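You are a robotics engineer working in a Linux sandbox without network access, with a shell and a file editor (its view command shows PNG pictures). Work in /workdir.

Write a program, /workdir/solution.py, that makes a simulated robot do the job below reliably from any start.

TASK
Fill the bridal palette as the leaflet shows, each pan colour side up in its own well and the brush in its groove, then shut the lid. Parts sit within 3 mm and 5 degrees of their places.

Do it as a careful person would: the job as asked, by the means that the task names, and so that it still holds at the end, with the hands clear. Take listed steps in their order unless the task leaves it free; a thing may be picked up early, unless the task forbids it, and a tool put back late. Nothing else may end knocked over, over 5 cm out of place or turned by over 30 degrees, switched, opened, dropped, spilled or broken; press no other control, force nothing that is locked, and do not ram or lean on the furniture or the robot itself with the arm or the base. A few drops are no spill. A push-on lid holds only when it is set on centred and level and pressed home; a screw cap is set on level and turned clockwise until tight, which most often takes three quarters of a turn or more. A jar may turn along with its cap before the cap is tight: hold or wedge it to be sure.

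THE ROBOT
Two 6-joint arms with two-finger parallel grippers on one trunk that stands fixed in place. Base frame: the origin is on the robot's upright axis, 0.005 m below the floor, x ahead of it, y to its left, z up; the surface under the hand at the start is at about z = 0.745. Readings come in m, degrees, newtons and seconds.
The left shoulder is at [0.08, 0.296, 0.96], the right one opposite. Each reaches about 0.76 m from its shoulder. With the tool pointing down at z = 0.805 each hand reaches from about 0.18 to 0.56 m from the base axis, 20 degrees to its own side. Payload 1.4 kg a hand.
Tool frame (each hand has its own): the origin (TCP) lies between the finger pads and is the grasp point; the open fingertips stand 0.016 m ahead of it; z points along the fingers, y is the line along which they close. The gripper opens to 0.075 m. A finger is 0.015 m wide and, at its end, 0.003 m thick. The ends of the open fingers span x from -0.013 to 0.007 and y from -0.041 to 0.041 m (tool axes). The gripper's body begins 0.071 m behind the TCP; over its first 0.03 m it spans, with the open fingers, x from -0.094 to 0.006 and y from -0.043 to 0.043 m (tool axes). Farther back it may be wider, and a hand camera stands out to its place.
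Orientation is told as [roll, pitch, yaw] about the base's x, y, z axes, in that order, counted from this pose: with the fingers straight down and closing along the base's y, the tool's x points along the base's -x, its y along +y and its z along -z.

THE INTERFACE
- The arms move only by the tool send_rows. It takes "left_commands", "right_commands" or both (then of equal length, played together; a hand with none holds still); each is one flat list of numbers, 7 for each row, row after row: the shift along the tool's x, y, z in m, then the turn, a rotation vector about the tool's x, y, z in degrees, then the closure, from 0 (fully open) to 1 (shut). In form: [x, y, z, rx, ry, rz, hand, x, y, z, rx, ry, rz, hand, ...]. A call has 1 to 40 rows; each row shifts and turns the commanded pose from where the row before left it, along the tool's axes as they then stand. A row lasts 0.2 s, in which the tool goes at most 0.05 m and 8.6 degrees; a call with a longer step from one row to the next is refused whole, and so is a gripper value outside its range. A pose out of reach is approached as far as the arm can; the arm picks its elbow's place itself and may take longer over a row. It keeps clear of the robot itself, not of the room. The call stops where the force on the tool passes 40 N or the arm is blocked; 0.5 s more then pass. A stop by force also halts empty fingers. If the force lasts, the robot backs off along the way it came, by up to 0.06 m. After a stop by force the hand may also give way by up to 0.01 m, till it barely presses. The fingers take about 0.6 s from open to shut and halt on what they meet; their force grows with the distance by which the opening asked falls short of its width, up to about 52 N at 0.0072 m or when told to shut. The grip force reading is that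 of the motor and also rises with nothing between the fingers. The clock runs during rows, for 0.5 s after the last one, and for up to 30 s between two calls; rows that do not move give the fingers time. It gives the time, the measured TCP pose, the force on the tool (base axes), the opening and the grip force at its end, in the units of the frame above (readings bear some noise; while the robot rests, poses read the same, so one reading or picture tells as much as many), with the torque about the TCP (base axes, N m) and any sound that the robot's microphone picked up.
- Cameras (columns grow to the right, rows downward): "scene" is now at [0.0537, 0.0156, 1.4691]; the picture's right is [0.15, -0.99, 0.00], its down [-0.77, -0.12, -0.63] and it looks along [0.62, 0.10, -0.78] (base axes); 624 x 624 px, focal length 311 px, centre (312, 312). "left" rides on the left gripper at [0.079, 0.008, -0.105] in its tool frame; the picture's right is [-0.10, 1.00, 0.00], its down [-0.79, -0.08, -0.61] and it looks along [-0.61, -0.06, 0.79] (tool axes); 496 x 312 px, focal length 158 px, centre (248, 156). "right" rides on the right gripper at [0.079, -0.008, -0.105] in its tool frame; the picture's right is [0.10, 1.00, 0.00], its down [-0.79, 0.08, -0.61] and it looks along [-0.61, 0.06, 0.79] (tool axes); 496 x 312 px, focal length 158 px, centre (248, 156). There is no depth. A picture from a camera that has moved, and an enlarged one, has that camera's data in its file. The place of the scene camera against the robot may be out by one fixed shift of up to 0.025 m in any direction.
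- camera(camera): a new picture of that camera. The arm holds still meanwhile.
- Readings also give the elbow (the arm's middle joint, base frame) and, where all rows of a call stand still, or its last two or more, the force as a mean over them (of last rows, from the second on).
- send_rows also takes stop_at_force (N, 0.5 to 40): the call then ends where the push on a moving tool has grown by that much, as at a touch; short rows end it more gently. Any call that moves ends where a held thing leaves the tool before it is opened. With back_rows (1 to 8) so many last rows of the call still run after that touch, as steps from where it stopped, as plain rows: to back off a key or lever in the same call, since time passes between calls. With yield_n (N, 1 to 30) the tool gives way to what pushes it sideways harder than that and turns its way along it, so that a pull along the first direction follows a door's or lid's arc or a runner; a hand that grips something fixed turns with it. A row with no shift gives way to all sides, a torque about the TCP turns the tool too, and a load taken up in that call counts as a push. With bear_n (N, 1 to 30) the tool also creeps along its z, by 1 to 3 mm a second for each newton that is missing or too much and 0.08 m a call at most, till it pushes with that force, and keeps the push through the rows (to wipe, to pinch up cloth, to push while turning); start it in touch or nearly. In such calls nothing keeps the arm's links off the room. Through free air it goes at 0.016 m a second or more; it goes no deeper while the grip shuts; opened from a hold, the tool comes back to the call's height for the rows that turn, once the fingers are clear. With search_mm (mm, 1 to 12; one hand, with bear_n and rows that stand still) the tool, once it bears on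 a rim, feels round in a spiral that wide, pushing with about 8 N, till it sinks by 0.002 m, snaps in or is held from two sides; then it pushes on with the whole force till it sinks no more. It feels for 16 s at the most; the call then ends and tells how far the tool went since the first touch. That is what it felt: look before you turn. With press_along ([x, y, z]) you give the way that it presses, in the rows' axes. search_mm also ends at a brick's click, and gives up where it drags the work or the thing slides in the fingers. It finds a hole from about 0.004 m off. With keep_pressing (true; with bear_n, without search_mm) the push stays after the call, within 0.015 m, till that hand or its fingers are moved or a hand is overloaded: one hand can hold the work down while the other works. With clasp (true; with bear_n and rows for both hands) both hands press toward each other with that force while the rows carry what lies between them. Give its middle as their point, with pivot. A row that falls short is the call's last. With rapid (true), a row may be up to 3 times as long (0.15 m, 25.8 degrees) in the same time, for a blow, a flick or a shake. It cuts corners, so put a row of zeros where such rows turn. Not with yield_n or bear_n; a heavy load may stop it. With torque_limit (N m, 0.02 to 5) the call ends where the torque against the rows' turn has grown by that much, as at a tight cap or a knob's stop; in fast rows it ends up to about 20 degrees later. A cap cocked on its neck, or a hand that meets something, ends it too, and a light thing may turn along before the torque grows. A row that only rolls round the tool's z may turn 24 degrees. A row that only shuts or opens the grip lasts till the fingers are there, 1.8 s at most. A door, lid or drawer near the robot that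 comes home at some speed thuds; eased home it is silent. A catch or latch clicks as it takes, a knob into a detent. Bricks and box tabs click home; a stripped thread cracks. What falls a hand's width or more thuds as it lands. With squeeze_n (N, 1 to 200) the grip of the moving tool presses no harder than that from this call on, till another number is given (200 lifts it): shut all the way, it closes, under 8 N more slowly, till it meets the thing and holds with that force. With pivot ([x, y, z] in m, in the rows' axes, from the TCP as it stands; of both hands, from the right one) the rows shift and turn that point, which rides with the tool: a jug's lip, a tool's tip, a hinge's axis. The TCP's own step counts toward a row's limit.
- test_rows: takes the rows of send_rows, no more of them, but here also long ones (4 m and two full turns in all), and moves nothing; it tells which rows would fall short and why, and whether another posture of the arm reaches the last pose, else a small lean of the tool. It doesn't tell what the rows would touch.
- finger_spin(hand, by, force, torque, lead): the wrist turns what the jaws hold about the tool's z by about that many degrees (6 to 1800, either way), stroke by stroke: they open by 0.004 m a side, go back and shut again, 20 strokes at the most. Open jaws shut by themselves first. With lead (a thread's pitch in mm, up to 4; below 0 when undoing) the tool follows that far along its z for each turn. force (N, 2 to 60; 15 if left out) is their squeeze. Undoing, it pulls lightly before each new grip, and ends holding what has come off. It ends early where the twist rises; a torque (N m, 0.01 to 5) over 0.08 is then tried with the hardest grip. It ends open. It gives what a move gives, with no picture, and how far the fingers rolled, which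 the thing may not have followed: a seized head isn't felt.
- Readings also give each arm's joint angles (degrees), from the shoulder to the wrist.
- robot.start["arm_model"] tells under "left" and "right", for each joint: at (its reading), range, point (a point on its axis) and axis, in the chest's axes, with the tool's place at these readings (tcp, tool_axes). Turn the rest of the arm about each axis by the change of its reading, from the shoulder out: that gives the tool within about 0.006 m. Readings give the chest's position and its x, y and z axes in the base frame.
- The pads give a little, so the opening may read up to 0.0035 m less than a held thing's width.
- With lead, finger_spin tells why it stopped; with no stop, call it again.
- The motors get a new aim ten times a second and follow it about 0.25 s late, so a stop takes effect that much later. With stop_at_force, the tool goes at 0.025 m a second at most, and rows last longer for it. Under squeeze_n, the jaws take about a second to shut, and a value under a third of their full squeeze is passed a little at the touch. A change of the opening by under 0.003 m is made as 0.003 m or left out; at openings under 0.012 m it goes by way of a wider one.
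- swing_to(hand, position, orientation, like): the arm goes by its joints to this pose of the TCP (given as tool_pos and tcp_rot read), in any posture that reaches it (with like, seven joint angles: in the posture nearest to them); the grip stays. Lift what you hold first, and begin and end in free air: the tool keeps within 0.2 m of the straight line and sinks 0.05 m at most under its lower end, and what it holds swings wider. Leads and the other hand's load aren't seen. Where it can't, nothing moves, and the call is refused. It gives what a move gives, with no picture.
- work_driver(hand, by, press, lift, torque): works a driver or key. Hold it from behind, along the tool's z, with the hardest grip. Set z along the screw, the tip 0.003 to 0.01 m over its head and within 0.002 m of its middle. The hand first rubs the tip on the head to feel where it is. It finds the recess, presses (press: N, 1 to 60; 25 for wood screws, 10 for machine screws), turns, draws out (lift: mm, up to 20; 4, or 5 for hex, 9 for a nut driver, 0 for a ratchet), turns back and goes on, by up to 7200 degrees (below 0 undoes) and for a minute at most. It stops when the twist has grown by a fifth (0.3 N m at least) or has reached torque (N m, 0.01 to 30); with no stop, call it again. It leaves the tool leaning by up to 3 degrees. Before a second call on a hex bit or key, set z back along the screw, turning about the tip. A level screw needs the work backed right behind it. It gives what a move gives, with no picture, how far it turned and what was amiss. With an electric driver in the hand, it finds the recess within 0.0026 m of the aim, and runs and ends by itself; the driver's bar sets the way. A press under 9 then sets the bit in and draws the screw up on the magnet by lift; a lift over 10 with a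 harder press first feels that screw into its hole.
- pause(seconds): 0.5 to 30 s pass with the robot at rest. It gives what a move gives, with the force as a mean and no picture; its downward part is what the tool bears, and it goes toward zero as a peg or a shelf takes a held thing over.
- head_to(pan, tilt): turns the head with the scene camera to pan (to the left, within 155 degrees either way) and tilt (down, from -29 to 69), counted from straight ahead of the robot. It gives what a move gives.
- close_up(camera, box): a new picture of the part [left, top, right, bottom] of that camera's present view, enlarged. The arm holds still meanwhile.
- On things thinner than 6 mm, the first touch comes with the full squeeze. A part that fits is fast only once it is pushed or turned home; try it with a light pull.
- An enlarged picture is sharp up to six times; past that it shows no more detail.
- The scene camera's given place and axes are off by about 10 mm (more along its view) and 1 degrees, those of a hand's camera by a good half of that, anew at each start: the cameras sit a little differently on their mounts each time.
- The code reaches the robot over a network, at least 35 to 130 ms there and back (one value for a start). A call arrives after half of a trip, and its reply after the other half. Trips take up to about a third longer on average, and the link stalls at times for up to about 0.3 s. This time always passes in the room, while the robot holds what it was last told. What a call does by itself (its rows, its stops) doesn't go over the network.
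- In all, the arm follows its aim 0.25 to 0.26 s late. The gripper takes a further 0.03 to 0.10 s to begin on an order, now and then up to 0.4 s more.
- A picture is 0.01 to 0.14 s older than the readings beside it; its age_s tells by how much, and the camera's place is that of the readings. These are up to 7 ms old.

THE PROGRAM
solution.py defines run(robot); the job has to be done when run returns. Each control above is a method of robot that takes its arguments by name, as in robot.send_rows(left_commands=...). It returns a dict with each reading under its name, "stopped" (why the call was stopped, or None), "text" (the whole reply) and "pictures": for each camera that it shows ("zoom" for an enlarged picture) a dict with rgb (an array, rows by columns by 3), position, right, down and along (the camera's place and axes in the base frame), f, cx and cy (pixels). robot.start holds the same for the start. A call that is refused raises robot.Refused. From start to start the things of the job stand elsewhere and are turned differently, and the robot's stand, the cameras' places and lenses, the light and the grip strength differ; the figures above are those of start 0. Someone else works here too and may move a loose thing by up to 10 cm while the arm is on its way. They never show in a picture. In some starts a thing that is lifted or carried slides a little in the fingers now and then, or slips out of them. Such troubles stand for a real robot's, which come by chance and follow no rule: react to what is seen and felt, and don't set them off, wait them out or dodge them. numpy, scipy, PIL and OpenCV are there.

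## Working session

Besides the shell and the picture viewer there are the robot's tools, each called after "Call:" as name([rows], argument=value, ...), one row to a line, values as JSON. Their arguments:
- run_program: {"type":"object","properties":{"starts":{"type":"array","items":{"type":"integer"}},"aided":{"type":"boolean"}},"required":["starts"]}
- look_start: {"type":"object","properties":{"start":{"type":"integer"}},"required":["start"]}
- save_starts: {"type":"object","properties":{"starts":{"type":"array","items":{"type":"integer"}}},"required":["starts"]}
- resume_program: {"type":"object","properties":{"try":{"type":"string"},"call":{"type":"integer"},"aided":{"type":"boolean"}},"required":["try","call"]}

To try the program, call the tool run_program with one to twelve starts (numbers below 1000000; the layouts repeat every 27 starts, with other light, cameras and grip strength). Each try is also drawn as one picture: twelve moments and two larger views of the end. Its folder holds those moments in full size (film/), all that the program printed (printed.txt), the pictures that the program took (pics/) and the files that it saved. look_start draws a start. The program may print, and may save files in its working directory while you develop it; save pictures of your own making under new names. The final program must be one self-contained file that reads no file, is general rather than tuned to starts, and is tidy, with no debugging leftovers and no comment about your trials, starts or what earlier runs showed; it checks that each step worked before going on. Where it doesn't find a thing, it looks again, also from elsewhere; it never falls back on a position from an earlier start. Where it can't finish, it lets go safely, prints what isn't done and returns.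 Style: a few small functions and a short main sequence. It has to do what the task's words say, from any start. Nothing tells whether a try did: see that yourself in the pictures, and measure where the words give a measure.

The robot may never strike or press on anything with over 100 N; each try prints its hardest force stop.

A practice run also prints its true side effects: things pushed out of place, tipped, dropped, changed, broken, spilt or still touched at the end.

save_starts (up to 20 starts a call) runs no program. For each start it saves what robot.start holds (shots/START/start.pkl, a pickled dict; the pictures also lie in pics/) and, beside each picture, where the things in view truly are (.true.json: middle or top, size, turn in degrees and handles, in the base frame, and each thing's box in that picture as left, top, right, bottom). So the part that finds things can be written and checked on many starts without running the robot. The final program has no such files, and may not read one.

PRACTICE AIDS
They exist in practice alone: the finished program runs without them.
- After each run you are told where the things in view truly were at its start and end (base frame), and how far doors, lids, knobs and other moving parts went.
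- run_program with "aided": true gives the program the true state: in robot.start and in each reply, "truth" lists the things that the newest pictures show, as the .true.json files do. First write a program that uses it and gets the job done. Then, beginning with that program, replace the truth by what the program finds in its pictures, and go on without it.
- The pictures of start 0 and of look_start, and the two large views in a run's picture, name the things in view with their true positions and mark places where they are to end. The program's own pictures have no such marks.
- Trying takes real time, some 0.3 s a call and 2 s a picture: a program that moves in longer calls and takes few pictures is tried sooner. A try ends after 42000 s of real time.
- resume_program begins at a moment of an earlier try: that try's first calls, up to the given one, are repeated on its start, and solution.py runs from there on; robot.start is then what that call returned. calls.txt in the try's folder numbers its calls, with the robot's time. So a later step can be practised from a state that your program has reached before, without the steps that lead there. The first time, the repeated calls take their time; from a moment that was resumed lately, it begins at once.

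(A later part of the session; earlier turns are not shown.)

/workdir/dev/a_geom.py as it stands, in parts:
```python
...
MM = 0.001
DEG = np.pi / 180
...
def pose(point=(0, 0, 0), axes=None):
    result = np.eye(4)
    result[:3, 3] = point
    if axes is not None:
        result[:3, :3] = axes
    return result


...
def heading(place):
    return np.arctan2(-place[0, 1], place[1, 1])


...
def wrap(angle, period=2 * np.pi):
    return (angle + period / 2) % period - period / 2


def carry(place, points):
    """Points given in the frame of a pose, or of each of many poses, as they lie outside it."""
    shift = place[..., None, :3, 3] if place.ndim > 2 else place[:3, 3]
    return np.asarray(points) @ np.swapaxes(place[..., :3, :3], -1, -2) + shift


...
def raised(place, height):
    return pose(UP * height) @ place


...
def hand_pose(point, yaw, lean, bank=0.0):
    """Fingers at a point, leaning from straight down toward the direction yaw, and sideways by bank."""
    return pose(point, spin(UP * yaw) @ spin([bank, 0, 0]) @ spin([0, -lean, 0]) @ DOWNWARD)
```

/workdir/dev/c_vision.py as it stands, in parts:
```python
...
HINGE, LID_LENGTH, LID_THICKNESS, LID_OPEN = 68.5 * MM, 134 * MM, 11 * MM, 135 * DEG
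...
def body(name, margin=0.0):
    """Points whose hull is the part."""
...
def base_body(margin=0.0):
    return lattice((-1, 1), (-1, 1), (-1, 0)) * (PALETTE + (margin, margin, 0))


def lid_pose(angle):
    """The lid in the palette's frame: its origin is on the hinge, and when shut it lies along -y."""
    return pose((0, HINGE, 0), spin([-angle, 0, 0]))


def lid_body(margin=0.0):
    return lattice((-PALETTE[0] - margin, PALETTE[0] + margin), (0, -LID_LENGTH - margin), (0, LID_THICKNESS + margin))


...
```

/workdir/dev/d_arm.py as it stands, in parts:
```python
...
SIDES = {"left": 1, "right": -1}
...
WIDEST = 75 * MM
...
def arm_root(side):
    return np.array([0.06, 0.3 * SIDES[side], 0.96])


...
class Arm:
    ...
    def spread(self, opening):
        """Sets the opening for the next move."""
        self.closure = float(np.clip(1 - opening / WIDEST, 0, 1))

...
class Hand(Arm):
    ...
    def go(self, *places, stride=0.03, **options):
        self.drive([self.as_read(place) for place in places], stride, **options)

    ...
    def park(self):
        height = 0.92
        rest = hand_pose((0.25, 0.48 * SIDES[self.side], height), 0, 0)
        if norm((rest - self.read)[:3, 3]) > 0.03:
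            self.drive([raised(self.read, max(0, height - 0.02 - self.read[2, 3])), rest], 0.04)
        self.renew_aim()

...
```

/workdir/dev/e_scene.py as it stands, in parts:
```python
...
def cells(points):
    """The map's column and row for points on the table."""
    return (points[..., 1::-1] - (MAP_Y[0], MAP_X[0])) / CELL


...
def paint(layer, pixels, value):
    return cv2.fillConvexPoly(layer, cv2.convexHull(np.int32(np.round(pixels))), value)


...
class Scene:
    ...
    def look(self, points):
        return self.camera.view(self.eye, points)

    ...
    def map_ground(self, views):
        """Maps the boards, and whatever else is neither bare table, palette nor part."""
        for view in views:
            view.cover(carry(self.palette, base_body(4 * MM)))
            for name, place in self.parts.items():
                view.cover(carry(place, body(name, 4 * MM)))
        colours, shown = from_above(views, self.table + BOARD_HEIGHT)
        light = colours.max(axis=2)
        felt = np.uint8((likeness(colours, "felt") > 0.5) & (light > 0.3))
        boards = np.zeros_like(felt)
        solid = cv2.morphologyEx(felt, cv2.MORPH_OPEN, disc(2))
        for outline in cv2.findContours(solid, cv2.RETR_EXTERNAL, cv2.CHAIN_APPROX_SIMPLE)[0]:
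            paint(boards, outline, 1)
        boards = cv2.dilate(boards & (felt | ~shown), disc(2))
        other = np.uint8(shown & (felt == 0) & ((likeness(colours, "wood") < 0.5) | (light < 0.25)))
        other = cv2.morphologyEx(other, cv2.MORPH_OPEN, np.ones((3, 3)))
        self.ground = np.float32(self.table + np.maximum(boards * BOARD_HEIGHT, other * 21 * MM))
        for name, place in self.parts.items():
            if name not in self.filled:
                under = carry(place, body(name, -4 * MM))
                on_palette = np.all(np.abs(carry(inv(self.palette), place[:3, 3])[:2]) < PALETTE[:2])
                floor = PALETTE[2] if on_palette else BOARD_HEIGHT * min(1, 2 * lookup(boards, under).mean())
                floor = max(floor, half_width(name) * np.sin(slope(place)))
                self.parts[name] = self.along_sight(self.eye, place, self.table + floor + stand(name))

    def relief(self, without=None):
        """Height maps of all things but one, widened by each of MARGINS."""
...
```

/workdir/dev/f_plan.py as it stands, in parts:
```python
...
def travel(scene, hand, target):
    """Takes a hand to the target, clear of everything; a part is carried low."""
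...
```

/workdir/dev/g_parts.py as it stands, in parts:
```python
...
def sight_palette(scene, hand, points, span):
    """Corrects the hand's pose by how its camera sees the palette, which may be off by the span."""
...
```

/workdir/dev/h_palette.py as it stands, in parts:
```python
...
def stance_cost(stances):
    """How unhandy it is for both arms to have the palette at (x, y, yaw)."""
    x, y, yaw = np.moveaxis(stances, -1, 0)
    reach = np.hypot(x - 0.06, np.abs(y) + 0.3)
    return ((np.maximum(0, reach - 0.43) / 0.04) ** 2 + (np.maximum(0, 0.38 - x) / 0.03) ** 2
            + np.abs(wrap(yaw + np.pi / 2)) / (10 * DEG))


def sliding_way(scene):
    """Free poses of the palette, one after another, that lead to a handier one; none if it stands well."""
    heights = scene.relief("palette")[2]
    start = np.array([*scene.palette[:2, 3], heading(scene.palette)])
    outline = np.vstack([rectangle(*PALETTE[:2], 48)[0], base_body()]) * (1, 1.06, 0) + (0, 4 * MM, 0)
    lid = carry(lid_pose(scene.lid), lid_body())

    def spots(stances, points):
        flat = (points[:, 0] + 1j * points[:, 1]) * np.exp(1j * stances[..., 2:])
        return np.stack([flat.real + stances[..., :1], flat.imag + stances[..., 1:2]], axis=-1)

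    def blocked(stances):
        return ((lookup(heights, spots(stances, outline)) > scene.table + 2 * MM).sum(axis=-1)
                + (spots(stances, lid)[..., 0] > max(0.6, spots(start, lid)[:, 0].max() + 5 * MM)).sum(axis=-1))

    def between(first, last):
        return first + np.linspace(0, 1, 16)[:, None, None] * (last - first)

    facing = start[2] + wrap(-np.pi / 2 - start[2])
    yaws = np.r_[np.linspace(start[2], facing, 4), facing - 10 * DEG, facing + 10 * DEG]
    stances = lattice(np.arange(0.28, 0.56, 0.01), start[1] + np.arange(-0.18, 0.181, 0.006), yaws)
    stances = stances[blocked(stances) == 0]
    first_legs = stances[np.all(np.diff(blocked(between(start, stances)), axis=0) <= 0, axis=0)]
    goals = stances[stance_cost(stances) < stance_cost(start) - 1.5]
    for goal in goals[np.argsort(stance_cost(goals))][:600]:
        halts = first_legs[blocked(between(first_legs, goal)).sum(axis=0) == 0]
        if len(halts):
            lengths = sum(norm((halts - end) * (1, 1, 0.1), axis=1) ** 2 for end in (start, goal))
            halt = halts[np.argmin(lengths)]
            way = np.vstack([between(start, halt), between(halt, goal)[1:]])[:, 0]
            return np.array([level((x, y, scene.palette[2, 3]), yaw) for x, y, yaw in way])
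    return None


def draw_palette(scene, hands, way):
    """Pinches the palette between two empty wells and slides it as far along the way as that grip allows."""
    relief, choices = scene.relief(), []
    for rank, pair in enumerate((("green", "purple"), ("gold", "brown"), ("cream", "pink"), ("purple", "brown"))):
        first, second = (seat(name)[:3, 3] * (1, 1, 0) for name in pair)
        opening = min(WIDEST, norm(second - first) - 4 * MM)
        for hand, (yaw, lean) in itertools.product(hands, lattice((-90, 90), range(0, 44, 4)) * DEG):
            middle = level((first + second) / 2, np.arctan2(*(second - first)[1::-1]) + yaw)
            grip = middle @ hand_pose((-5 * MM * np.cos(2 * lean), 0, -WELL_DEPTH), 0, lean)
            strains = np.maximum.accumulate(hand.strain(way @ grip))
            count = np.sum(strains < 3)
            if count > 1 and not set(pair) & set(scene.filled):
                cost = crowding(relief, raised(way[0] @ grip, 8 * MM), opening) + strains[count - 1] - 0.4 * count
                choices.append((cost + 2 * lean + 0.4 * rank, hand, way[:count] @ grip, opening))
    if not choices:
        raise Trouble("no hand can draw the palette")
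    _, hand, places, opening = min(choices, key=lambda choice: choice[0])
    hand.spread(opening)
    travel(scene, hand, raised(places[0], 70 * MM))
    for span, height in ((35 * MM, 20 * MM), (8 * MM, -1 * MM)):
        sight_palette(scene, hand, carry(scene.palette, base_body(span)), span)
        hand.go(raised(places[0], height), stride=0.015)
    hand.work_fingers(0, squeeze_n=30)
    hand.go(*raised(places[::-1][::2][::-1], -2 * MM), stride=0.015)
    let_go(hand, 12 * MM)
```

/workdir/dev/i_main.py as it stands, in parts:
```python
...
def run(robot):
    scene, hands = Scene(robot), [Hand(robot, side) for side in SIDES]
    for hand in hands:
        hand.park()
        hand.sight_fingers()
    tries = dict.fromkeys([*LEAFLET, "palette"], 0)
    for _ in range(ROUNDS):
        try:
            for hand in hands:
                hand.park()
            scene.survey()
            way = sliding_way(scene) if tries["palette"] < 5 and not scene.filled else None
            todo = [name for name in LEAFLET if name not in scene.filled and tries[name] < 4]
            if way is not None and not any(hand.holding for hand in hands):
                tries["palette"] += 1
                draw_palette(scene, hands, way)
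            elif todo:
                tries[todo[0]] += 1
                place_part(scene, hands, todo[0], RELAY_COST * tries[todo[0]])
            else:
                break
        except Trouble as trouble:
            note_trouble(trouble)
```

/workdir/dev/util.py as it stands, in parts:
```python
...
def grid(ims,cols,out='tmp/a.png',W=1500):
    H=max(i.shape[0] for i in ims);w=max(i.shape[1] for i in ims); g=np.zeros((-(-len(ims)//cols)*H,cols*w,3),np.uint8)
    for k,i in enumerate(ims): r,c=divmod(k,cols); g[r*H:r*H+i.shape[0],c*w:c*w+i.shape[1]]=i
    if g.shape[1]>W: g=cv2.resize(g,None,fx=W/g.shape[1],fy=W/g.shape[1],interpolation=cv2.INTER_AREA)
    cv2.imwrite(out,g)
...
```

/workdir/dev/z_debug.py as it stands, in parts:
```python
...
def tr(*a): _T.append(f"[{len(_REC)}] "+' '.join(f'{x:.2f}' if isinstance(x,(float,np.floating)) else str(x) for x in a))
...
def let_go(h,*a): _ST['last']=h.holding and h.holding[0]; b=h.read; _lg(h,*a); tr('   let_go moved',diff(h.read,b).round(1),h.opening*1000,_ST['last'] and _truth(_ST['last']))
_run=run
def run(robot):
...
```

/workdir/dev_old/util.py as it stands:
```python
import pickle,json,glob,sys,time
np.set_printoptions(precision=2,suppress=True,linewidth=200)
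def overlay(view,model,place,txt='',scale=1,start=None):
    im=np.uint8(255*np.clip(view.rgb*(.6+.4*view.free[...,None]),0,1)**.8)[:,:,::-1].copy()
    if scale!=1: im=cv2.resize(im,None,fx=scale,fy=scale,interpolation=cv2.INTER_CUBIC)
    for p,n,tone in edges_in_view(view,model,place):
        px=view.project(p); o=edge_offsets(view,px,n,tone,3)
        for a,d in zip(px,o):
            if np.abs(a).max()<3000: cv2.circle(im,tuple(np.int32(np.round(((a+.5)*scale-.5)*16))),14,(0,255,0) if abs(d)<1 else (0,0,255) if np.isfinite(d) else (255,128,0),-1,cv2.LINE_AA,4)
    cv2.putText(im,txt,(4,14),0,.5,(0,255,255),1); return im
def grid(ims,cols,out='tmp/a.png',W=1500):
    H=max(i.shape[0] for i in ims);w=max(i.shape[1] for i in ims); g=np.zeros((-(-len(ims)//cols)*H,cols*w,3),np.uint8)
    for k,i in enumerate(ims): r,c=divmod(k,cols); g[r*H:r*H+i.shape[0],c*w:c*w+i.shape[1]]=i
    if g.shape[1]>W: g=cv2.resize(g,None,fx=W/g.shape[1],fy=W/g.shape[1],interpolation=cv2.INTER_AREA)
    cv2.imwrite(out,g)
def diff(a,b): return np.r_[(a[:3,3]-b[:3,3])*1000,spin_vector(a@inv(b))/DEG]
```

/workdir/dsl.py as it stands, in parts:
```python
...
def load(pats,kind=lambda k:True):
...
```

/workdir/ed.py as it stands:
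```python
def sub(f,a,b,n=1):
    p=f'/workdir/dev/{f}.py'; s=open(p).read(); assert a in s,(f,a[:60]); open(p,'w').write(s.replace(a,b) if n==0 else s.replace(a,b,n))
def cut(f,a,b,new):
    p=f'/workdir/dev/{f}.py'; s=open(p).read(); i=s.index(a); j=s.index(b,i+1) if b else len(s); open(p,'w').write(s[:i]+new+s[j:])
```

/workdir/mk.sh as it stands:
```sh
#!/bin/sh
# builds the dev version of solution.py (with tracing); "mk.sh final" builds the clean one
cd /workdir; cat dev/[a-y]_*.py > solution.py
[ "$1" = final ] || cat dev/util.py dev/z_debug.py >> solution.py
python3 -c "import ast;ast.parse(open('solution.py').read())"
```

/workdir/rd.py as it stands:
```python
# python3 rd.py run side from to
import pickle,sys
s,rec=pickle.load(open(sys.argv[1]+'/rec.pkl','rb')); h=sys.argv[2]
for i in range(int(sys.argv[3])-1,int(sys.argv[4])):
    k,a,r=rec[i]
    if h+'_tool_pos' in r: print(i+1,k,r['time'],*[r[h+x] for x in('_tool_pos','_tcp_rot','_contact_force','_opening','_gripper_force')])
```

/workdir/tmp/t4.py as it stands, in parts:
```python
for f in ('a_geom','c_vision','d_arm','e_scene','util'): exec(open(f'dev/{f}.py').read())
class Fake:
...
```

View /workdir/tmp/a.png

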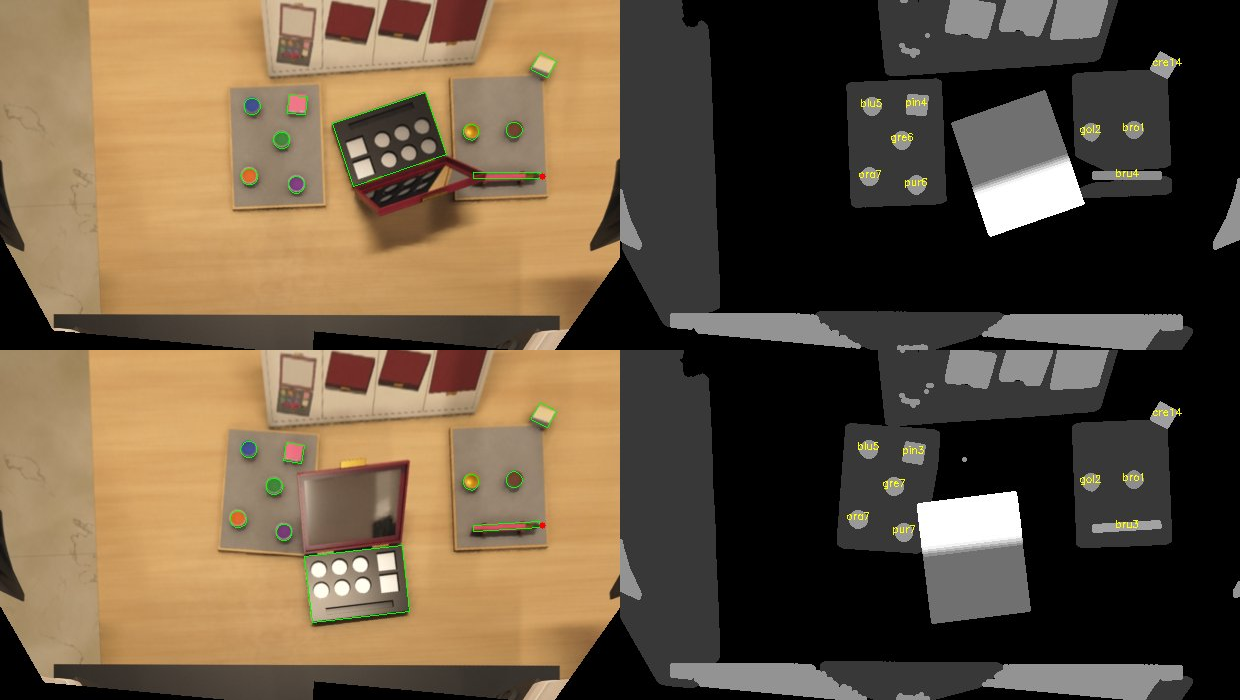

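```bash
cd /workdir && python3 - <<'E'
from ed import *
sub('e_scene','''        for outline in cv2.findContours(solid, cv2.RETR_EXTERNAL, cv2.CHAIN_APPROX_SIMPLE)[0]:
            paint(boards, outline, 1)
''','''        joined = solid.copy()
        for name, place in self.parts.items():
            paint(joined, cells(carry(place, body(name, 12 * MM))), 1)
        labels = cv2.connectedComponents(joined)[1] * solid
        for label in np.unique(labels)[1:]:
            paint(boards, np.argwhere(labels == label)[:, ::-1], 1)
''')
sub('c_vision','(0, -LID_LENGTH - margin)','(0, -LID_LENGTH - 4 * margin)')
sub('h_palette','''    heights = scene.relief("palette")[2]
''','''    relief = scene.relief("palette")
''')
sub('h_palette','* (1, 1.06, 0) + (0, 4 * MM, 0)','* (1, 1.12, 0) + (0, 8 * MM, 0)')
sub('h_palette','def blocked(stances):','def blocked(stances, heights=relief[2]):')
sub('h_palette','''    goals = stances[stance_cost(stances) < stance_cost(start) - 1.5]
    for goal in goals[np.argsort(stance_cost(goals))][:600]:
''','''    goals = stances[stance_cost(stances) < stance_cost(start) - 2]
    costs = stance_cost(goals) + 0.5 * blocked(goals, relief[-1])
    for goal in goals[np.argsort(costs)][:min(600, np.sum(costs < stance_cost(start) - 1.5))]:
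''')
sub('h_palette','''            halt = halts[np.argmin(lengths)]
''','''            grazes = sum(blocked(between(halts, end), relief[-1]).sum(axis=0) for end in (start, goal))
            halt = halts[np.argmin(lengths + 0.0005 * grazes)]
''')
sub('h_palette','''    reach = np.hypot(x - 0.06, np.abs(y) + 0.3)
    return ((np.maximum(0, reach - 0.43) / 0.04) ** 2 + (np.maximum(0, 0.38 - x) / 0.03) ** 2
            + np.abs(wrap(yaw + np.pi / 2)) / (10 * DEG))''','''    return ((x - 0.37 + np.abs(y) / 4) / 0.04) ** 2 + (y / 0.09) ** 2 + np.abs(wrap(yaw + np.pi / 2)) / (10 * DEG)''')
sub('h_palette','''    hand.go(*raised(places[::-1][::2][::-1], -2 * MM), stride=0.015)
''','''    lead = np.zeros(3)
    for leg in np.array_split(places, min(len(places), 5)):
        hand.go(*pose(lead) @ leg[::-2][::-1], stride=0.015)
        lead[:2] = np.clip(lead[:2] + 0.7 * (leg[-1] - hand.place)[:2, 3], -0.015, 0.015)
''')
open('dev/h_palette.py','a').write('''
def hold_base(scene, hand):
    """Bears with shut fingers on the palette's front corner, where the closing lid comes last."""
    side = SIDES[hand.side]
    spot = hand_pose(carry(scene.palette, (-83 * MM * side, -45 * MM, 0)), heading(scene.palette) + (90 - 10 * side) * DEG, 34 * DEG)
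    hand.spread(WIDEST)
    travel(scene, hand, raised(spot, 60 * MM))
    sight_palette(scene, hand, carry(scene.palette, base_body(30 * MM)), 30 * MM)
    hand.spread(0)
    hand.go(raised(spot, 15 * MM), stride=0.01)
    hand.go(raised(spot, -2 * MM), raised(spot, -16 * MM), stride=0.005)


def shut_lid(scene, hands):
    """One hand holds the base down while the other tips the lid over and presses it home."""
    holder, closer = hands

    def behind_hinge(back, up):
        point = carry(scene.palette, (0, HINGE + back * MM, up * MM))
        return hand_pose(point, np.arctan2(*(point - arm_root(closer.side))[1::-1]), (11 + max(0, back) / 10) * DEG)

    def on_lid(angle):
        return behind_hinge(*carry(lid_pose(angle * DEG), (0, -118 * MM, LID_THICKNESS))[1:] / MM - (HINGE / MM, 0))

    closer.spread(WIDEST)
    travel(scene, closer, behind_hinge(10, 135))
    sight_palette(scene, closer, carry(scene.palette, base_body(30 * MM)), 30 * MM)
    closer.spread(0)
    closer.go(behind_hinge(140, 140), behind_hinge(140, 70))
    hold_base(scene, holder)
    for p in (behind_hinge(110, 78), behind_hinge(95, 85), behind_hinge(55, 105), on_lid(90), on_lid(70), on_lid(52)):
        closer.go(p, stride=0.01)
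        LOGLID(scene, hands)
    holder.go(holder.place @ pose((0, 0, -0.08)))
    holder.park()
    for a in (35, 20, 10, 4, 0):
        closer.go(on_lid(a), stride=0.008)
        LOGLID(scene, hands)
    for depth in range(8, 49, 8):
        closer.go(raised(on_lid(0), -depth * MM), stride=0.004)
        LOGLID(scene, hands)
    closer.go(raised(closer.place, 0.05))

''')
sub('i_main','''            elif todo:''','''            elif LIDONLY:
                shut_lid(scene, hands)
                hands[1].park(); scene.look(carry(scene.palette, base_body(.03)))
                break
            elif todo:''')
sub('z_debug','_run=run','''LIDONLY=True
def LOGLID(s,hs):
    r=hs[1].reply; t=s.robot.camera(camera='scene')['truth']
    tr('lid',[x.get('now') or (x['centre'],x.get('yaw'),x.get('tilt')) for x in t if x['name'] in('palette lid','bridal palette')],carry(inv(s.palette),hs[1].place[:3,3])*1000,r['left_contact_force'],r['right_contact_force'],[l for l in r['text'].split('\\n') if not l.startswith(('left','right','time','chest','head'))])
_run=run''')
E
./mk.sh
```

```text
(no output)
```

Call:
run_program(starts=[0,6,22], aided=true)

```text
start 0: the program ran to its end; ended at 119 s after 74 calls; force stops 0; side effects: pl case lid is still touched; picture: runs/012_start0/film.png
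truly, at the start (base frame, m): bridal palette middle [0.478, 0.057, 0.753], turned -78.0 degrees; eyeshadow pan middle [0.494, -0.151, 0.759], turned 118.0 degrees; eyeshadow pan middle [0.377, 0.271, 0.759], turned -7.0 degrees; eyeshadow pan middle [0.489, -0.086, 0.759], turned 84.0 degrees; eyeshadow pan middle [0.417, 0.196, 0.759], turned 32.0 degrees; eyeshadow pan middle [0.535, 0.327, 0.759], turned -83.0 degrees; eyeshadow pan middle [0.448, 0.319, 0.759], turned 84.0 degrees; blusher pan middle [0.529, 0.23, 0.759], turned 84.0 degrees; highlighter pan middle [0.574, -0.149, 0.759], turned -55.0 degrees; eyeshadow brush middle [0.658, -0.27, 0.751], turned 9.0 degrees; pan board middle [0.466, 0.274, 0.749], turned -83.0 degrees; palette lid middle [0.6, 0.083, 0.803], turned to 135.0 degrees (shut 0.0, open 135.0); brush board middle [0.52, -0.173, 0.755], turned -83.0 degrees
truly, at the end (base frame, m): bridal palette middle [0.393, 0.016, 0.753], turned -93.0 degrees; eyeshadow pan middle [0.494, -0.151, 0.759], turned 118.0 degrees; eyeshadow pan middle [0.377, 0.271, 0.759], turned -7.0 degrees; eyeshadow pan middle [0.489, -0.086, 0.759], turned 84.0 degrees; eyeshadow pan middle [0.417, 0.196, 0.759], turned 32.0 degrees; eyeshadow pan middle [0.535, 0.327, 0.759], turned -83.0 degrees; eyeshadow pan middle [0.448, 0.319, 0.759], turned 84.0 degrees; blusher pan middle [0.529, 0.23, 0.759], turned 84.0 degrees; highlighter pan middle [0.574, -0.149, 0.759], turned -55.0 degrees; eyeshadow brush middle [0.658, -0.27, 0.751], turned 9.0 degrees; palette lid middle [0.392, 0.016, 0.774], turned to 2.5 degrees (shut 0.0, open 135.0); pan board middle [0.466, 0.274, 0.749], turned -83.0 degrees; brush board middle [0.52, -0.173, 0.755], turned -83.0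 degrees; palette leaflet middle [0.731, 0.13, 0.877], turned -81.0 degrees
truly, parts that move: palette lid turns from 0 (shut) to 135 (open) degrees: 135 at the start, 2 to 135 on the way, 2.5 at the end

start 6: the program ran to its end; ended at 140 s after 74 calls; force stops 0; side effects: none; picture: runs/012_start6/film.png
truly, at the start (base frame, m): bridal palette middle [0.547, -0.046, 0.747], turned 3.0 degrees; eyeshadow pan middle [0.651, -0.274, 0.753], turned -143.0 degrees; eyeshadow pan middle [0.528, 0.149, 0.753], turned 14.0 degrees; eyeshadow pan middle [0.558, -0.21, 0.753], turned 5.0 degrees; eyeshadow pan middle [0.483, 0.095, 0.753], turned 176.0 degrees; eyeshadow pan middle [0.563, 0.208, 0.753], turned 104.0 degrees; eyeshadow pan middle [0.459, 0.162, 0.753], turned -77.0 degrees; blusher pan middle [0.606, 0.104, 0.753], turned -91.0 degrees; highlighter pan middle [0.582, -0.292, 0.753], turned 35.0 degrees; eyeshadow brush middle [0.421, -0.202, 0.745], turned 32.0 degrees; palette lid middle [0.54, 0.078, 0.797], turned to 135.0 degrees (shut 0.0, open 135.0); pan board middle [0.527, 0.142, 0.743], turned -85.0 degrees; brush board middle [0.566, -0.292, 0.75], turned -85.0 degrees
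truly, at the end (base frame, m): bridal palette middle [0.304, -0.065, 0.747], turned -88.0 degrees; eyeshadow pan middle [0.651, -0.274, 0.753], turned -143.0 degrees; eyeshadow pan middle [0.528, 0.149, 0.753], turned 14.0 degrees; eyeshadow pan middle [0.558, -0.21, 0.753], turned 5.0 degrees; eyeshadow pan middle [0.483, 0.095, 0.753], turned 176.0 degrees; eyeshadow pan middle [0.563, 0.208, 0.753], turned 104.0 degrees; eyeshadow pan middle [0.459, 0.162, 0.753], turned -77.0 degrees; blusher pan middle [0.606, 0.104, 0.753], turned -91.0 degrees; highlighter pan middle [0.582, -0.292, 0.753], turned 35.0 degrees; eyeshadow brush middle [0.421, -0.202, 0.745], turned 32.0 degrees; palette lid middle [0.425, -0.061, 0.802], turned to 130.8 degrees (shut 0.0, open 135.0); pan board middle [0.527, 0.142, 0.743], turned -85.0 degrees; brush board middle [0.566, -0.292, 0.75], turned -85.0 degrees; palette leaflet middle [0.825, -0.037, 0.872], turned -90.0 degrees
truly, parts that move: palette lid turns from 0 (shut) to 135 (open) degrees: 135 at the start, 130.8 to 135 on the way, 130.8 at the end

start 22: the program ran to its end; ended at 190 s after 124 calls; force stops 1, the hardest at 42 N; side effects: pl case on the floor; picture: runs/012_start22/film.png
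truly, at the start (base frame, m): bridal palette middle [0.531, -0.164, 0.751], turned 109.0 degrees; eyeshadow pan middle [0.545, -0.327, 0.757], turned 167.0 degrees; eyeshadow pan middle [0.455, 0.114, 0.757], turned -163.0 degrees; eyeshadow pan middle [0.549, -0.412, 0.757], turned 136.0 degrees; eyeshadow pan middle [0.528, 0.05, 0.757], turned 131.0 degrees; eyeshadow pan middle [0.596, 0.109, 0.757], turned -88.0 degrees; eyeshadow pan middle [0.439, 0.021, 0.757], turned -58.0 degrees; blusher pan middle [0.599, 0.019, 0.757], turned -93.0 degrees; highlighter pan middle [0.677, -0.471, 0.755], turned 61.0 degrees; eyeshadow brush middle [0.451, -0.392, 0.765], turned -88.0 degrees; palette lid middle [0.414, -0.204, 0.801], turned to 135.0 degrees (shut 0.0, open 135.0); brush board middle [0.542, -0.388, 0.753], turned -88.0 degrees
truly, at the end (base frame, m): bridal palette middle [0.373, -0.218, 0.011], turned -101.0 degrees; eyeshadow pan middle [0.545, -0.327, 0.757], turned 167.0 degrees; eyeshadow pan middle [0.455, 0.114, 0.757], turned -163.0 degrees; eyeshadow pan middle [0.549, -0.412, 0.757], turned 136.0 degrees; eyeshadow pan middle [0.528, 0.05, 0.757], turned 131.0 degrees; eyeshadow pan middle [0.596, 0.109, 0.757], turned -88.0 degrees; eyeshadow pan middle [0.439, 0.021, 0.757], turned -58.0 degrees; blusher pan middle [0.599, 0.019, 0.757], turned -93.0 degrees; highlighter pan middle [0.677, -0.471, 0.755], turned 61.0 degrees; eyeshadow brush middle [0.451, -0.392, 0.765], turned -88.0 degrees; brush board middle [0.542, -0.388, 0.753], turned -88.0 degrees
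truly, parts that move: palette lid turns from 0 (shut) to 135 (open) degrees: 135 at the start, 115.4 to 135 on the way, 135 at the end
```

```bash
cd /workdir && for d in runs/012_*; do grep -v -E "mount|pal q|travel" $d/trace.txt | tr -s ' '; done
```

```text
[9] survey pal [0.47, 0.055, 0.774] -77.78 missing [] filled 0 [] None
[9] DRAW to [0.36, 0.025] -90.00 via [0.4, 0.049] -85.93
[24] let_go moved [ 0.6 2.1 51.1 0.2 -0.1 0.1] 62.60 None
[28] survey pal [0.362, 0.023, 0.774] -89.39 missing [] filled 0 [] None
[37] lid [([0.384, 0.019, 0.753], -91.0, 0), 124.5] [ 21.17 184.31 91.73] [-7.4, 4.2, 21.1] [1.5, -3.8, -0.5] []
[39] lid [([0.388, 0.018, 0.753], -90.0, 0), 123.6] [ 18.46 183.48 95.55] [-6.4, 3.6, 18.0] [4.8, -2.7, 3.8] []
[41] lid [([0.388, 0.018, 0.753], -90.0, 0), 107.2] [ 11.84 140.12 128.27] [-6.6, 3.0, 18.3] [3.5, -1.2, 1.8] []
[43] lid [([0.39, 0.016, 0.753], -91.0, 0), 80.4] [ -1.78 83.51 123.98] [-4.0, 3.2, 17.8] [-1.5, -2.6, 0.6] []
[45] lid [([0.39, 0.016, 0.753], -91.0, 0), 59.1] [ -0.62 39.61 115.17] [-4.9, 3.1, 15.9] [7.0, 6.3, 1.8] []
[47] lid [([0.39, 0.016, 0.753], -91.0, 0), 45.1] [ -2.58 9.31 103.93] [-5.0, 2.5, 15.4] [5.8, 5.2, 1.0] []
[51] lid [([0.39, 0.016, 0.753], -91.0, 0), 44.4] [ -3.1 7.68 103.03] [-2.9, 1.1, 0.9] [5.8, 4.8, 0.8] []
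[53] lid [([0.39, 0.016, 0.753], -91.0, 0), 39.9] [-1.81 3.53 93.45] [-1.7, 1.0, 1.2] [4.8, 4.1, 0.8] []
[55] lid [([0.39, 0.016, 0.753], -91.0, 0), 30.5] [-4.92 -5.73 74.96] [-1.5, 1.0, 1.9] [4.8, 3.7, 0.2] []
[57] lid [([0.391, 0.016, 0.753], -91.0, 0), 23.6] [-3.22 -7.47 60.56] [-2.1, 0.7, 1.3] [3.3, 2.9, 1.0] []
[59] lid [([0.391, 0.016, 0.753], -92.0, 0), 21.4] [-3.78 -7.6 55.85] [-1.3, 0.4, 1.2] [3.5, 1.9, 0.9] []
[61] lid [([0.392, 0.016, 0.753], -92.0, 0), 17.8] [-2.28 -7.7 47.96] [-1.7, 0.8, 1.8] [-0.3, -1.0, 1.8] []
[63] lid [([0.392, 0.016, 0.753], -93.0, 0), 9.3] [-0.83 -9.08 32.1 ] [-1.9, 1.0, 1.5] [2.5, 1.7, 0.5] []
[65] lid [([0.392, 0.016, 0.753], -93.0, 0), 5.9] [-2.24 -9.58 25.99] [-1.9, -0.1, 1.7] [1.5, 2.5, 0.5] []
[67] lid [([0.393, 0.016, 0.753], -93.0, 0), 3.5] [-2.49 -8.97 21.37] [-1.8, 1.5, 1.9] [1.3, 0.9, 2.2] []
[69] lid [([0.393, 0.016, 0.753], -93.0, 0), 2.2] [-2.15 -5.69 18.46] [-2.9, 0.8, 1.3] [4.2, 2.0, 7.2] []
[71] lid [([0.393, 0.016, 0.753], -93.0, 0), 2.0] [-3.71 -2.18 17.53] [-1.9, 1.3, 2.2] [3.8, 1.7, 8.6] []
[9] survey pal [0.521, -0.159, 0.77] 108.75 missing [] filled 0 [] None
[9] DRAW to [0.33, -0.147] -90.00 via [0.37, -0.171] 162.50
[24] let_go moved [-0.9 -2.6 54.6 -0.1 -0.2 -0.3] 18.70 None
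[28] survey pal [0.344, -0.153, 0.77] -93.24 missing [] filled 0 [] None
[37] lid [([0.351, -0.158, 0.751], -93.0, 0), 134.8] [ -1.66 181.18 81.59] [-0.1, -0.6, 2.5] [8.0, 1.0, -0.5] []
[39] lid [([0.346, -0.158, 0.751], -93.0, 0), 133.5] [ -0.63 171.09 88.88] [-0.8, 0.1, 2.7] [6.8, 1.8, -1.2] []
[41] lid [([0.329, -0.157, 0.751], -92.0, 0), 131.5] [ -1.62 122.1 105.96] [-1.4, 0.6, 2.0] [4.6, 1.4, -1.5] []
[43] lid [([0.329, -0.157, 0.751], -92.0, 0), 131.5] [ 0.43 78.2 119.58] [-0.6, 0.1, 1.7] [3.5, 1.4, -0.7] []
[45] lid [([0.329, -0.157, 0.751], -92.0, 0), 131.5] [ -1.05 37.7 116.5 ] [-1.0, -0.4, 2.1] [4.8, 1.3, 0.4] []
[47] lid [([0.329, -0.157, 0.751], -92.0, 0), 131.5] [ 0.24 4.75 102.61] [-0.4, -0.7, 2.0] [5.0, 1.8, 0.1] []
[51] lid [([0.329, -0.157, 0.751], -92.0, 0), 131.5] [ 0.32 -23.27 79. ] [-2.3, -2.9, -3.9] [2.8, 1.9, 0.3] []
[53] lid [([0.329, -0.157, 0.751], -92.0, 0), 131.5] [ 0.76 -40.84 49.04] [-2.4, -4.3, -2.9] [0.1, 0.4, 2.1] []
[55] lid [([0.329, -0.157, 0.751], -92.0, 0), 131.5] [ 3.02 -49.14 28.26] [-2.6, -3.5, -2.9] [0.2, -0.6, 1.3] []
[57] lid [([0.329, -0.157, 0.751], -92.0, 0), 131.5] [ 1.63 -52.51 16.26] [-3.5, -3.0, -2.9] [-0.8, -1.5, 2.4] []
[59] lid [([0.329, -0.157, 0.751], -92.0, 0), 131.5] [ 2.74 -52.88 8.16] [-2.6, -3.8, -3.5] [-0.2, -0.8, 1.9] []
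[61] lid [([0.329, -0.157, 0.751], -92.0, 0), 131.5] [ 4.72 -54.59 1.87] [-2.2, -4.2, -2.4] [-1.1, -1.4, 4.4] []
[63] lid [([0.329, -0.157, 0.751], -92.0, 0), 131.6] [ 4.09 -54.64 1.41] [-2.6, -3.0, -2.8] [-5.1, -4.2, 10.8] []
[65] lid [([0.329, -0.157, 0.751], -92.0, 0), 131.6] [ 4.73 -54.74 0.81] [-3.2, -3.5, -2.6] [-1.2, -0.9, 21.2] []
[67] lid [([0.329, -0.157, 0.751], -92.0, 0), 131.7] [ 3.39 -55.61 -0.09] [-2.0, -4.0, -3.3] [-3.7, -2.4, 29.2] []
[69] lid [([0.329, -0.157, 0.751], -92.0, 0), 131.8] [ 6.07 -56.03 -2.96] [-3.0, -3.2, -3.4] [-5.5, -2.9, 33.7] []
[70] reply stopped in row 10 (right hand): the force on the tool passed its limit at 42 N (the readings are from after the stop); the commanded pose is now the measured one | 
[70] TROUBLE the right arm was stopped: stopped in row 10 (right hand): the force on the tool passed its limit at 42 N (the readings are from after the stop); the commanded pose is now the measured one
[76] survey pal [0.318, -0.151, 0.77] -92.67 missing [] filled 0 [] None
[87] lid [([0.328, -0.157, 0.751], -92.0, 0), 131.9] [ -1.51 181.32 81.03] [0.9, 0.9, 1.7] [7.2, 1.7, -0.7] ['stops so far: 1, the hardest at 42 N']
[89] lid [([0.324, -0.157, 0.751], -93.0, 0), 130.4] [ -0.7 171.49 90.53] [1.1, -0.1, 1.5] [7.2, 2.4, -0.6] ['stops so far: 1, the hardest at 42 N']
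[91] lid [([0.301, -0.155, 0.751], -92.0, 0), 123.4] [ -1.6 130.16 108.9 ] [1.3, -0.5, 1.8] [6.7, 1.1, -0.3] ['stops so far: 1, the hardest at 42 N']
[93] lid [([0.271, -0.154, 0.751], -92.0, 0), 118.9] [ -3.26 88.92 121.05] [0.4, -0.6, 2.5] [6.3, 2.1, -0.1] ['stops so far: 1, the hardest at 42 N']
[95] lid [([0.241, -0.154, 0.751], -91.0, 0), 115.4] [ -6.57 51.5 122.34] [1.1, -0.1, 1.5] [5.0, 1.8, 0.7] ['stops so far: 1, the hardest at 42 N']
[97] lid [([0.192, -0.155, 0.751], -89.0, 0), 123.9] [ -8.56 19.87 109.83] [0.3, -0.6, 1.0] [5.9, 1.4, 1.4] ['stops so far: 1, the hardest at 42 N']
[101] lid [([0.143, -0.158, 0.751], -88.0, 0), 135.0] [-8.25 -6.78 85.63] [-3.4, -3.1, 0.2] [4.1, 1.1, 1.3] ['stops so far: 1, the hardest at 42 N']
[103] lid [([0.11, -0.169, 0.761], -85.0, 9), 135.0] [ -9.64 -23.57 54.35] [-3.5, -3.0, -0.1] [2.2, -0.8, 4.4] ['stops so far: 1, the hardest at 42 N']
[105] lid [([0.099, -0.173, 0.729], -87.0, 28), 135.0] [ 3.19 -45.27 34.19] [-3.1, -3.4, -0.7] [2.8, -1.0, 6.4] ['stops so far: 1, the hardest at 42 N']
[107] lid [([0.094, -0.176, 0.728], -88.0, 26), 135.0] [ 11.18 -55.27 23.93] [-3.0, -3.1, -0.7] [2.6, -1.4, 12.2] ['stops so far: 1, the hardest at 42 N']
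[109] lid [([0.088, -0.179, 0.728], -90.0, 24), 135.0] [ 16.71 -62.66 14.54] [-3.6, -2.2, -0.1] [2.6, -1.7, 10.5] ['stops so far: 1, the hardest at 42 N']
[111] lid [([0.076, -0.194, 0.718], -89.0, 18), 135.0] [ 5.23 -56.88 1.06] [-3.5, -3.8, -0.5] [0.1, -2.2, 4.0] ['stops so far: 1, the hardest at 42 N']
[113] lid [([0.076, -0.194, 0.717], -89.0, 19), 135.0] [ 7.24 -57.97 -1.81] [-3.5, -2.7, -0.5] [0.6, 0.5, 12.0] ['stops so far: 1, the hardest at 42 N']
[115] lid [([0.076, -0.194, 0.717], -89.0, 19), 135.0] [ 6.93 -59.13 -4.28] [-3.4, -3.1, -0.5] [2.2, 1.8, 17.2] ['stops so far: 1, the hardest at 42 N']
[117] lid [([0.026, -0.188, 0.663], -95.0, 17), 135.0] [ 12.63 -59.97 -15.03] [-3.0, -2.8, 0.4] [-0.7, -0.5, 18.1] ['stops so far: 1, the hardest at 42 N']
[119] lid [([0.02, -0.187, 0.651], -96.0, 18), 135.0] [ 11.89 -60.9 -15.43] [-3.9, -3.0, 0.0] [-2.6, -4.5, 26.4] ['stops so far: 1, the hardest at 42 N']
[121] lid [([0.018, -0.187, 0.649], -96.0, 17), 135.0] [ 11.99 -61. -15.03] [-2.9, -2.9, -0.4] [0.8, -0.9, 19.6] ['stops so far: 1, the hardest at 42 N']
[9] survey pal [0.541, -0.046, 0.783] 2.55 missing ['orange', 'green'] filled 0 [] None
[9] DRAW to [0.32, -0.07] -90.00 via [0.37, -0.07] 2.55
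[24] let_go moved [ 1.5 0.2 52. 0.5 -0.3 -0.2] 62.90 None
[28] survey pal [0.341, -0.062, 0.783] -88.38 missing [] filled 0 [] None
[37] lid [([0.34, -0.064, 0.747], -89.0, 0), 134.8] [ 2.7 183.26 80.06] [0.7, 0.4, 2.7] [6.4, 1.9, -0.4] []
[39] lid [([0.332, -0.064, 0.747], -89.0, 0), 134.0] [ 0.25 170.57 86.82] [0.3, -0.5, 2.3] [6.9, 2.9, -1.5] []
[41] lid [([0.307, -0.065, 0.747], -88.0, 0), 130.9] [ -1.08 131.41 107.91] [1.0, -0.1, 2.2] [5.6, 1.8, -0.6] []
[43] lid [([0.304, -0.065, 0.747], -88.0, 0), 130.8] [ 0.19 79.73 118. ] [0.2, 1.4, 2.4] [5.5, 2.8, 0.5] []
[45] lid [([0.304, -0.065, 0.747], -88.0, 0), 130.8] [ 0.33 40.21 115.21] [0.3, 0.9, 2.5] [6.2, 3.6, 0.4] []
[47] lid [([0.304, -0.065, 0.747], -88.0, 0), 130.8] [ -0.17 5.66 101.9 ] [1.2, -0.2, 2.2] [4.2, 3.8, 0.7] []
[51] lid [([0.304, -0.065, 0.747], -88.0, 0), 130.8] [ -0.6 5.39 102. ] [0.7, 1.7, -1.2] [5.0, 3.3, 0.4] []
[53] lid [([0.304, -0.065, 0.747], -88.0, 0), 130.8] [ -0.1 7.79 100.9 ] [-0.4, 1.5, -1.3] [3.2, 2.3, 0.4] []
[55] lid [([0.304, -0.065, 0.747], -88.0, 0), 130.8] [ -3.83 11.45 101.29] [0.2, 1.7, -1.5] [2.3, 1.5, 0.3] []
[57] lid [([0.304, -0.065, 0.747], -88.0, 0), 130.8] [-2.69 9.51 91.69] [0.2, 1.2, -1.1] [1.9, 1.2, -1.2] []
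[59] lid [([0.304, -0.065, 0.747], -88.0, 0), 130.8] [-5.45 14.28 90.59] [0.3, 0.9, -1.0] [2.2, 1.6, 1.5] []
[61] lid [([0.304, -0.065, 0.747], -88.0, 0), 130.8] [-3.95 14.18 79.8 ] [1.0, 1.9, -0.4] [4.5, 1.5, 0.0] []
[63] lid [([0.304, -0.065, 0.747], -88.0, 0), 130.8] [-3.56 15.08 71.3 ] [0.8, 1.4, -1.4] [2.8, 1.9, -0.2] []
[65] lid [([0.304, -0.065, 0.747], -88.0, 0), 130.8] [-5.17 16.93 67.39] [-0.2, 2.2, -1.8] [4.1, 1.4, -0.1] []
[67] lid [([0.304, -0.065, 0.747], -88.0, 0), 130.8] [-4.19 17.66 57.4 ] [-0.5, 1.1, -1.9] [4.8, 1.9, -1.5] []
[69] lid [([0.304, -0.065, 0.747], -88.0, 0), 130.8] [-3.82 17.54 49.3 ] [1.4, 1.9, -1.7] [4.2, 3.1, -0.8] []
[71] lid [([0.304, -0.065, 0.747], -88.0, 0), 130.8] [-3.73 17.78 40.9 ] [-0.6, 1.3, -1.1] [4.3, 3.0, -0.3] []
```

```bash
cd /workdir && for n in 0 6 22; do grep -E "pal q|travel" runs/012_start$n/trace.txt | sed -n 4,7p;  python3 rd.py runs/012_start$n left 32 35; done; ls runs/012_start6/pics | grep png | tr '\n' ' '; rm -f tmp/a.png; python3 - <<'E'
import cv2,glob,numpy as np
exec(open('dev/util.py').read())
ims=[]
for n in (0,6,22):
    s,rec=pickle.load(open(f'runs/012_start{n}/rec.pkl','rb'))
    ims.append(cv2.resize(cv2.imdecode(rec[36][2]['pictures']['scene']['rgb'],1)[200:520,150:470,::-1],(496,496)))
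for n in (0,6,22):
    f=sorted(glob.glob(f'runs/012_start{n}/film/*')); print(f); ims.append(cv2.imread(f[{0:6,6:5,22:4}[n]])); ims[-1]=cv2.resize(ims[-1],(496,496*ims[-1].shape[0]//ims[-1].shape[1]))
grid(ims,3)
E
```

```text
[28]   travel right [0.44, 0.024, 0.909] yaw 40 lean 12 strain 120.70
[30]    pal q 0.98 corr [-6.4 -3.2 13.3  0.7  0.3  1.7] 
[31]   travel left [0.316, 0.106, 0.834] yaw -9 lean 34 strain 0.19
[33]    pal q 0.96 corr [-4.6 -2.4 -0.8  0.9 -0.   0.1] 
32 send_rows 53.8 [0.3207, 0.1045, 0.8343] [4.5, -34.2, -13.6] [-1.3, 1.7, 0.9] 0.0748 0.1
34 send_rows 56.5 [0.3229, 0.1119, 0.787] [3.7, -33.7, -13.8] [-0.5, -0.7, 2.0] 0.0146 0.1
35 send_rows 58.9 [0.3342, 0.1064, 0.7764] [4.1, -37.4, -13.1] [-6.9, 3.4, 21.5] 0.0 40.0
[28]   travel right [0.42, -0.06, 0.918] yaw 34 lean 12 strain 0.11
[30]    pal q 0.99 corr [12.2 -1.7  1.7 -5.6 -1.1  0.4] 
[31]   travel left [0.294, 0.019, 0.843] yaw -8 lean 34 strain 0.14
[33]    pal q 0.99 corr [-4.9 15.3 24.   1.1  1.9  0.5] 
32 send_rows 59.7 [0.2894, 0.0205, 0.8565] [0.5, -33.7, -8.9] [-1.6, 4.5, 0.1] 0.0751 0.1
34 send_rows 61.2 [0.2894, 0.0181, 0.8289] [0.8, -33.6, -9.1] [0.4, 0.3, 1.6] 0.0 36.8
35 send_rows 63.8 [0.2881, 0.0196, 0.8281] [1.0, -33.6, -9.1] [0.0, -0.4, 2.6] 0.0 37.3
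[28]   travel right [0.423, -0.157, 0.905] yaw 21 lean 12 strain 0.04
[30]    pal q 1.00 corr [ 4.2 -6.2 -3.5  4.3 -0.5  0.5] 
[31]   travel left [0.304, -0.067, 0.83] yaw -13 lean 34 strain 0.14
[33]    pal q 0.98 corr [-6.9 14.2 10.1  2.3 -0.5 -0.4] 
32 send_rows 58.3 [0.3003, -0.0688, 0.8463] [-0.2, -33.9, -13.2] [-1.1, 3.9, 0.3] 0.075 0.0
34 send_rows 59.6 [0.3019, -0.071, 0.8255] [-0.9, -33.7, -12.7] [0.0, -0.2, 2.0] 0.0 38.9
35 send_rows 61.8 [0.3009, -0.0689, 0.8264] [-0.6, -33.4, -12.8] [-1.2, 0.8, 1.7] 0.0 38.9
000_left.png 000_right.png 000_scene.png 003_zoom.png 007_zoom.png 008_zoom.png 009_zoom.png 010_zoom.png 013_zoom.png 015_zoom.png 033_zoom.png 034_zoom.png 035_zoom.png 038_zoom.png 042_zoom.png 047_scene.png 049_scene.png 051_scene.png 053_scene.png 055_scene.png 057_scene.png 061_scene.png 063_scene.png 065_scene.png 067_scene.png 069_scene.png 072_scene.png 075_scene.png 078_scene.png 081_scene.png 084_scene.png 087_scene.png 090_zoom.png ['runs/012_start0/film/00_0s.png', 'runs/012_start0/film/01_14s.png', 'runs/012_start0/film/02_31s.png', 'runs/012_start0/film/03_47s.png', 'runs/012_start0/film/04_61s.png', 'runs/012_start0/film/05_65s.png', 'runs/012_start0/film/06_72s.png', 'runs/012_start0/film/07_77s.png', 'runs/012_start0/film/08_87s.png', 'runs/012_start0/film/09_96s.png', 'runs/012_start0/film/10_110s.png', 'runs/012_start0/film/11_119s.png']
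['runs/012_start6/film/00_0s.png', 'runs/012_start6/film/01_20s.png', 'runs/012_start6/film/02_38s.png', 'runs/012_start6/film/03_60s.png', 'runs/012_start6/film/04_68s.png', 'runs/012_start6/film/05_75s.png', 'runs/012_start6/film/06_85s.png', 'runs/012_start6/film/07_100s.png', 'runs/012_start6/film/08_107s.png', 'runs/012_start6/film/09_122s.png', 'runs/012_start6/film/10_129s.png', 'runs/012_start6/film/11_140s.png']
['runs/012_start22/film/00_0s.png', 'runs/012_start22/film/01_26s.png', 'runs/012_start22/film/02_64s.png', 'runs/012_start22/film/03_70s.png', 'runs/012_start22/film/04_83s.png', 'runs/012_start22/film/05_94s.png', 'runs/012_start22/film/06_108s.png', 'runs/012_start22/film/07_148s.png', 'runs/012_start22/film/08_157s.png', 'runs/012_start22/film/09_170s.png', 'runs/012_start22/film/10_183s.png', 'runs/012_start22/film/11_190s.png']
```

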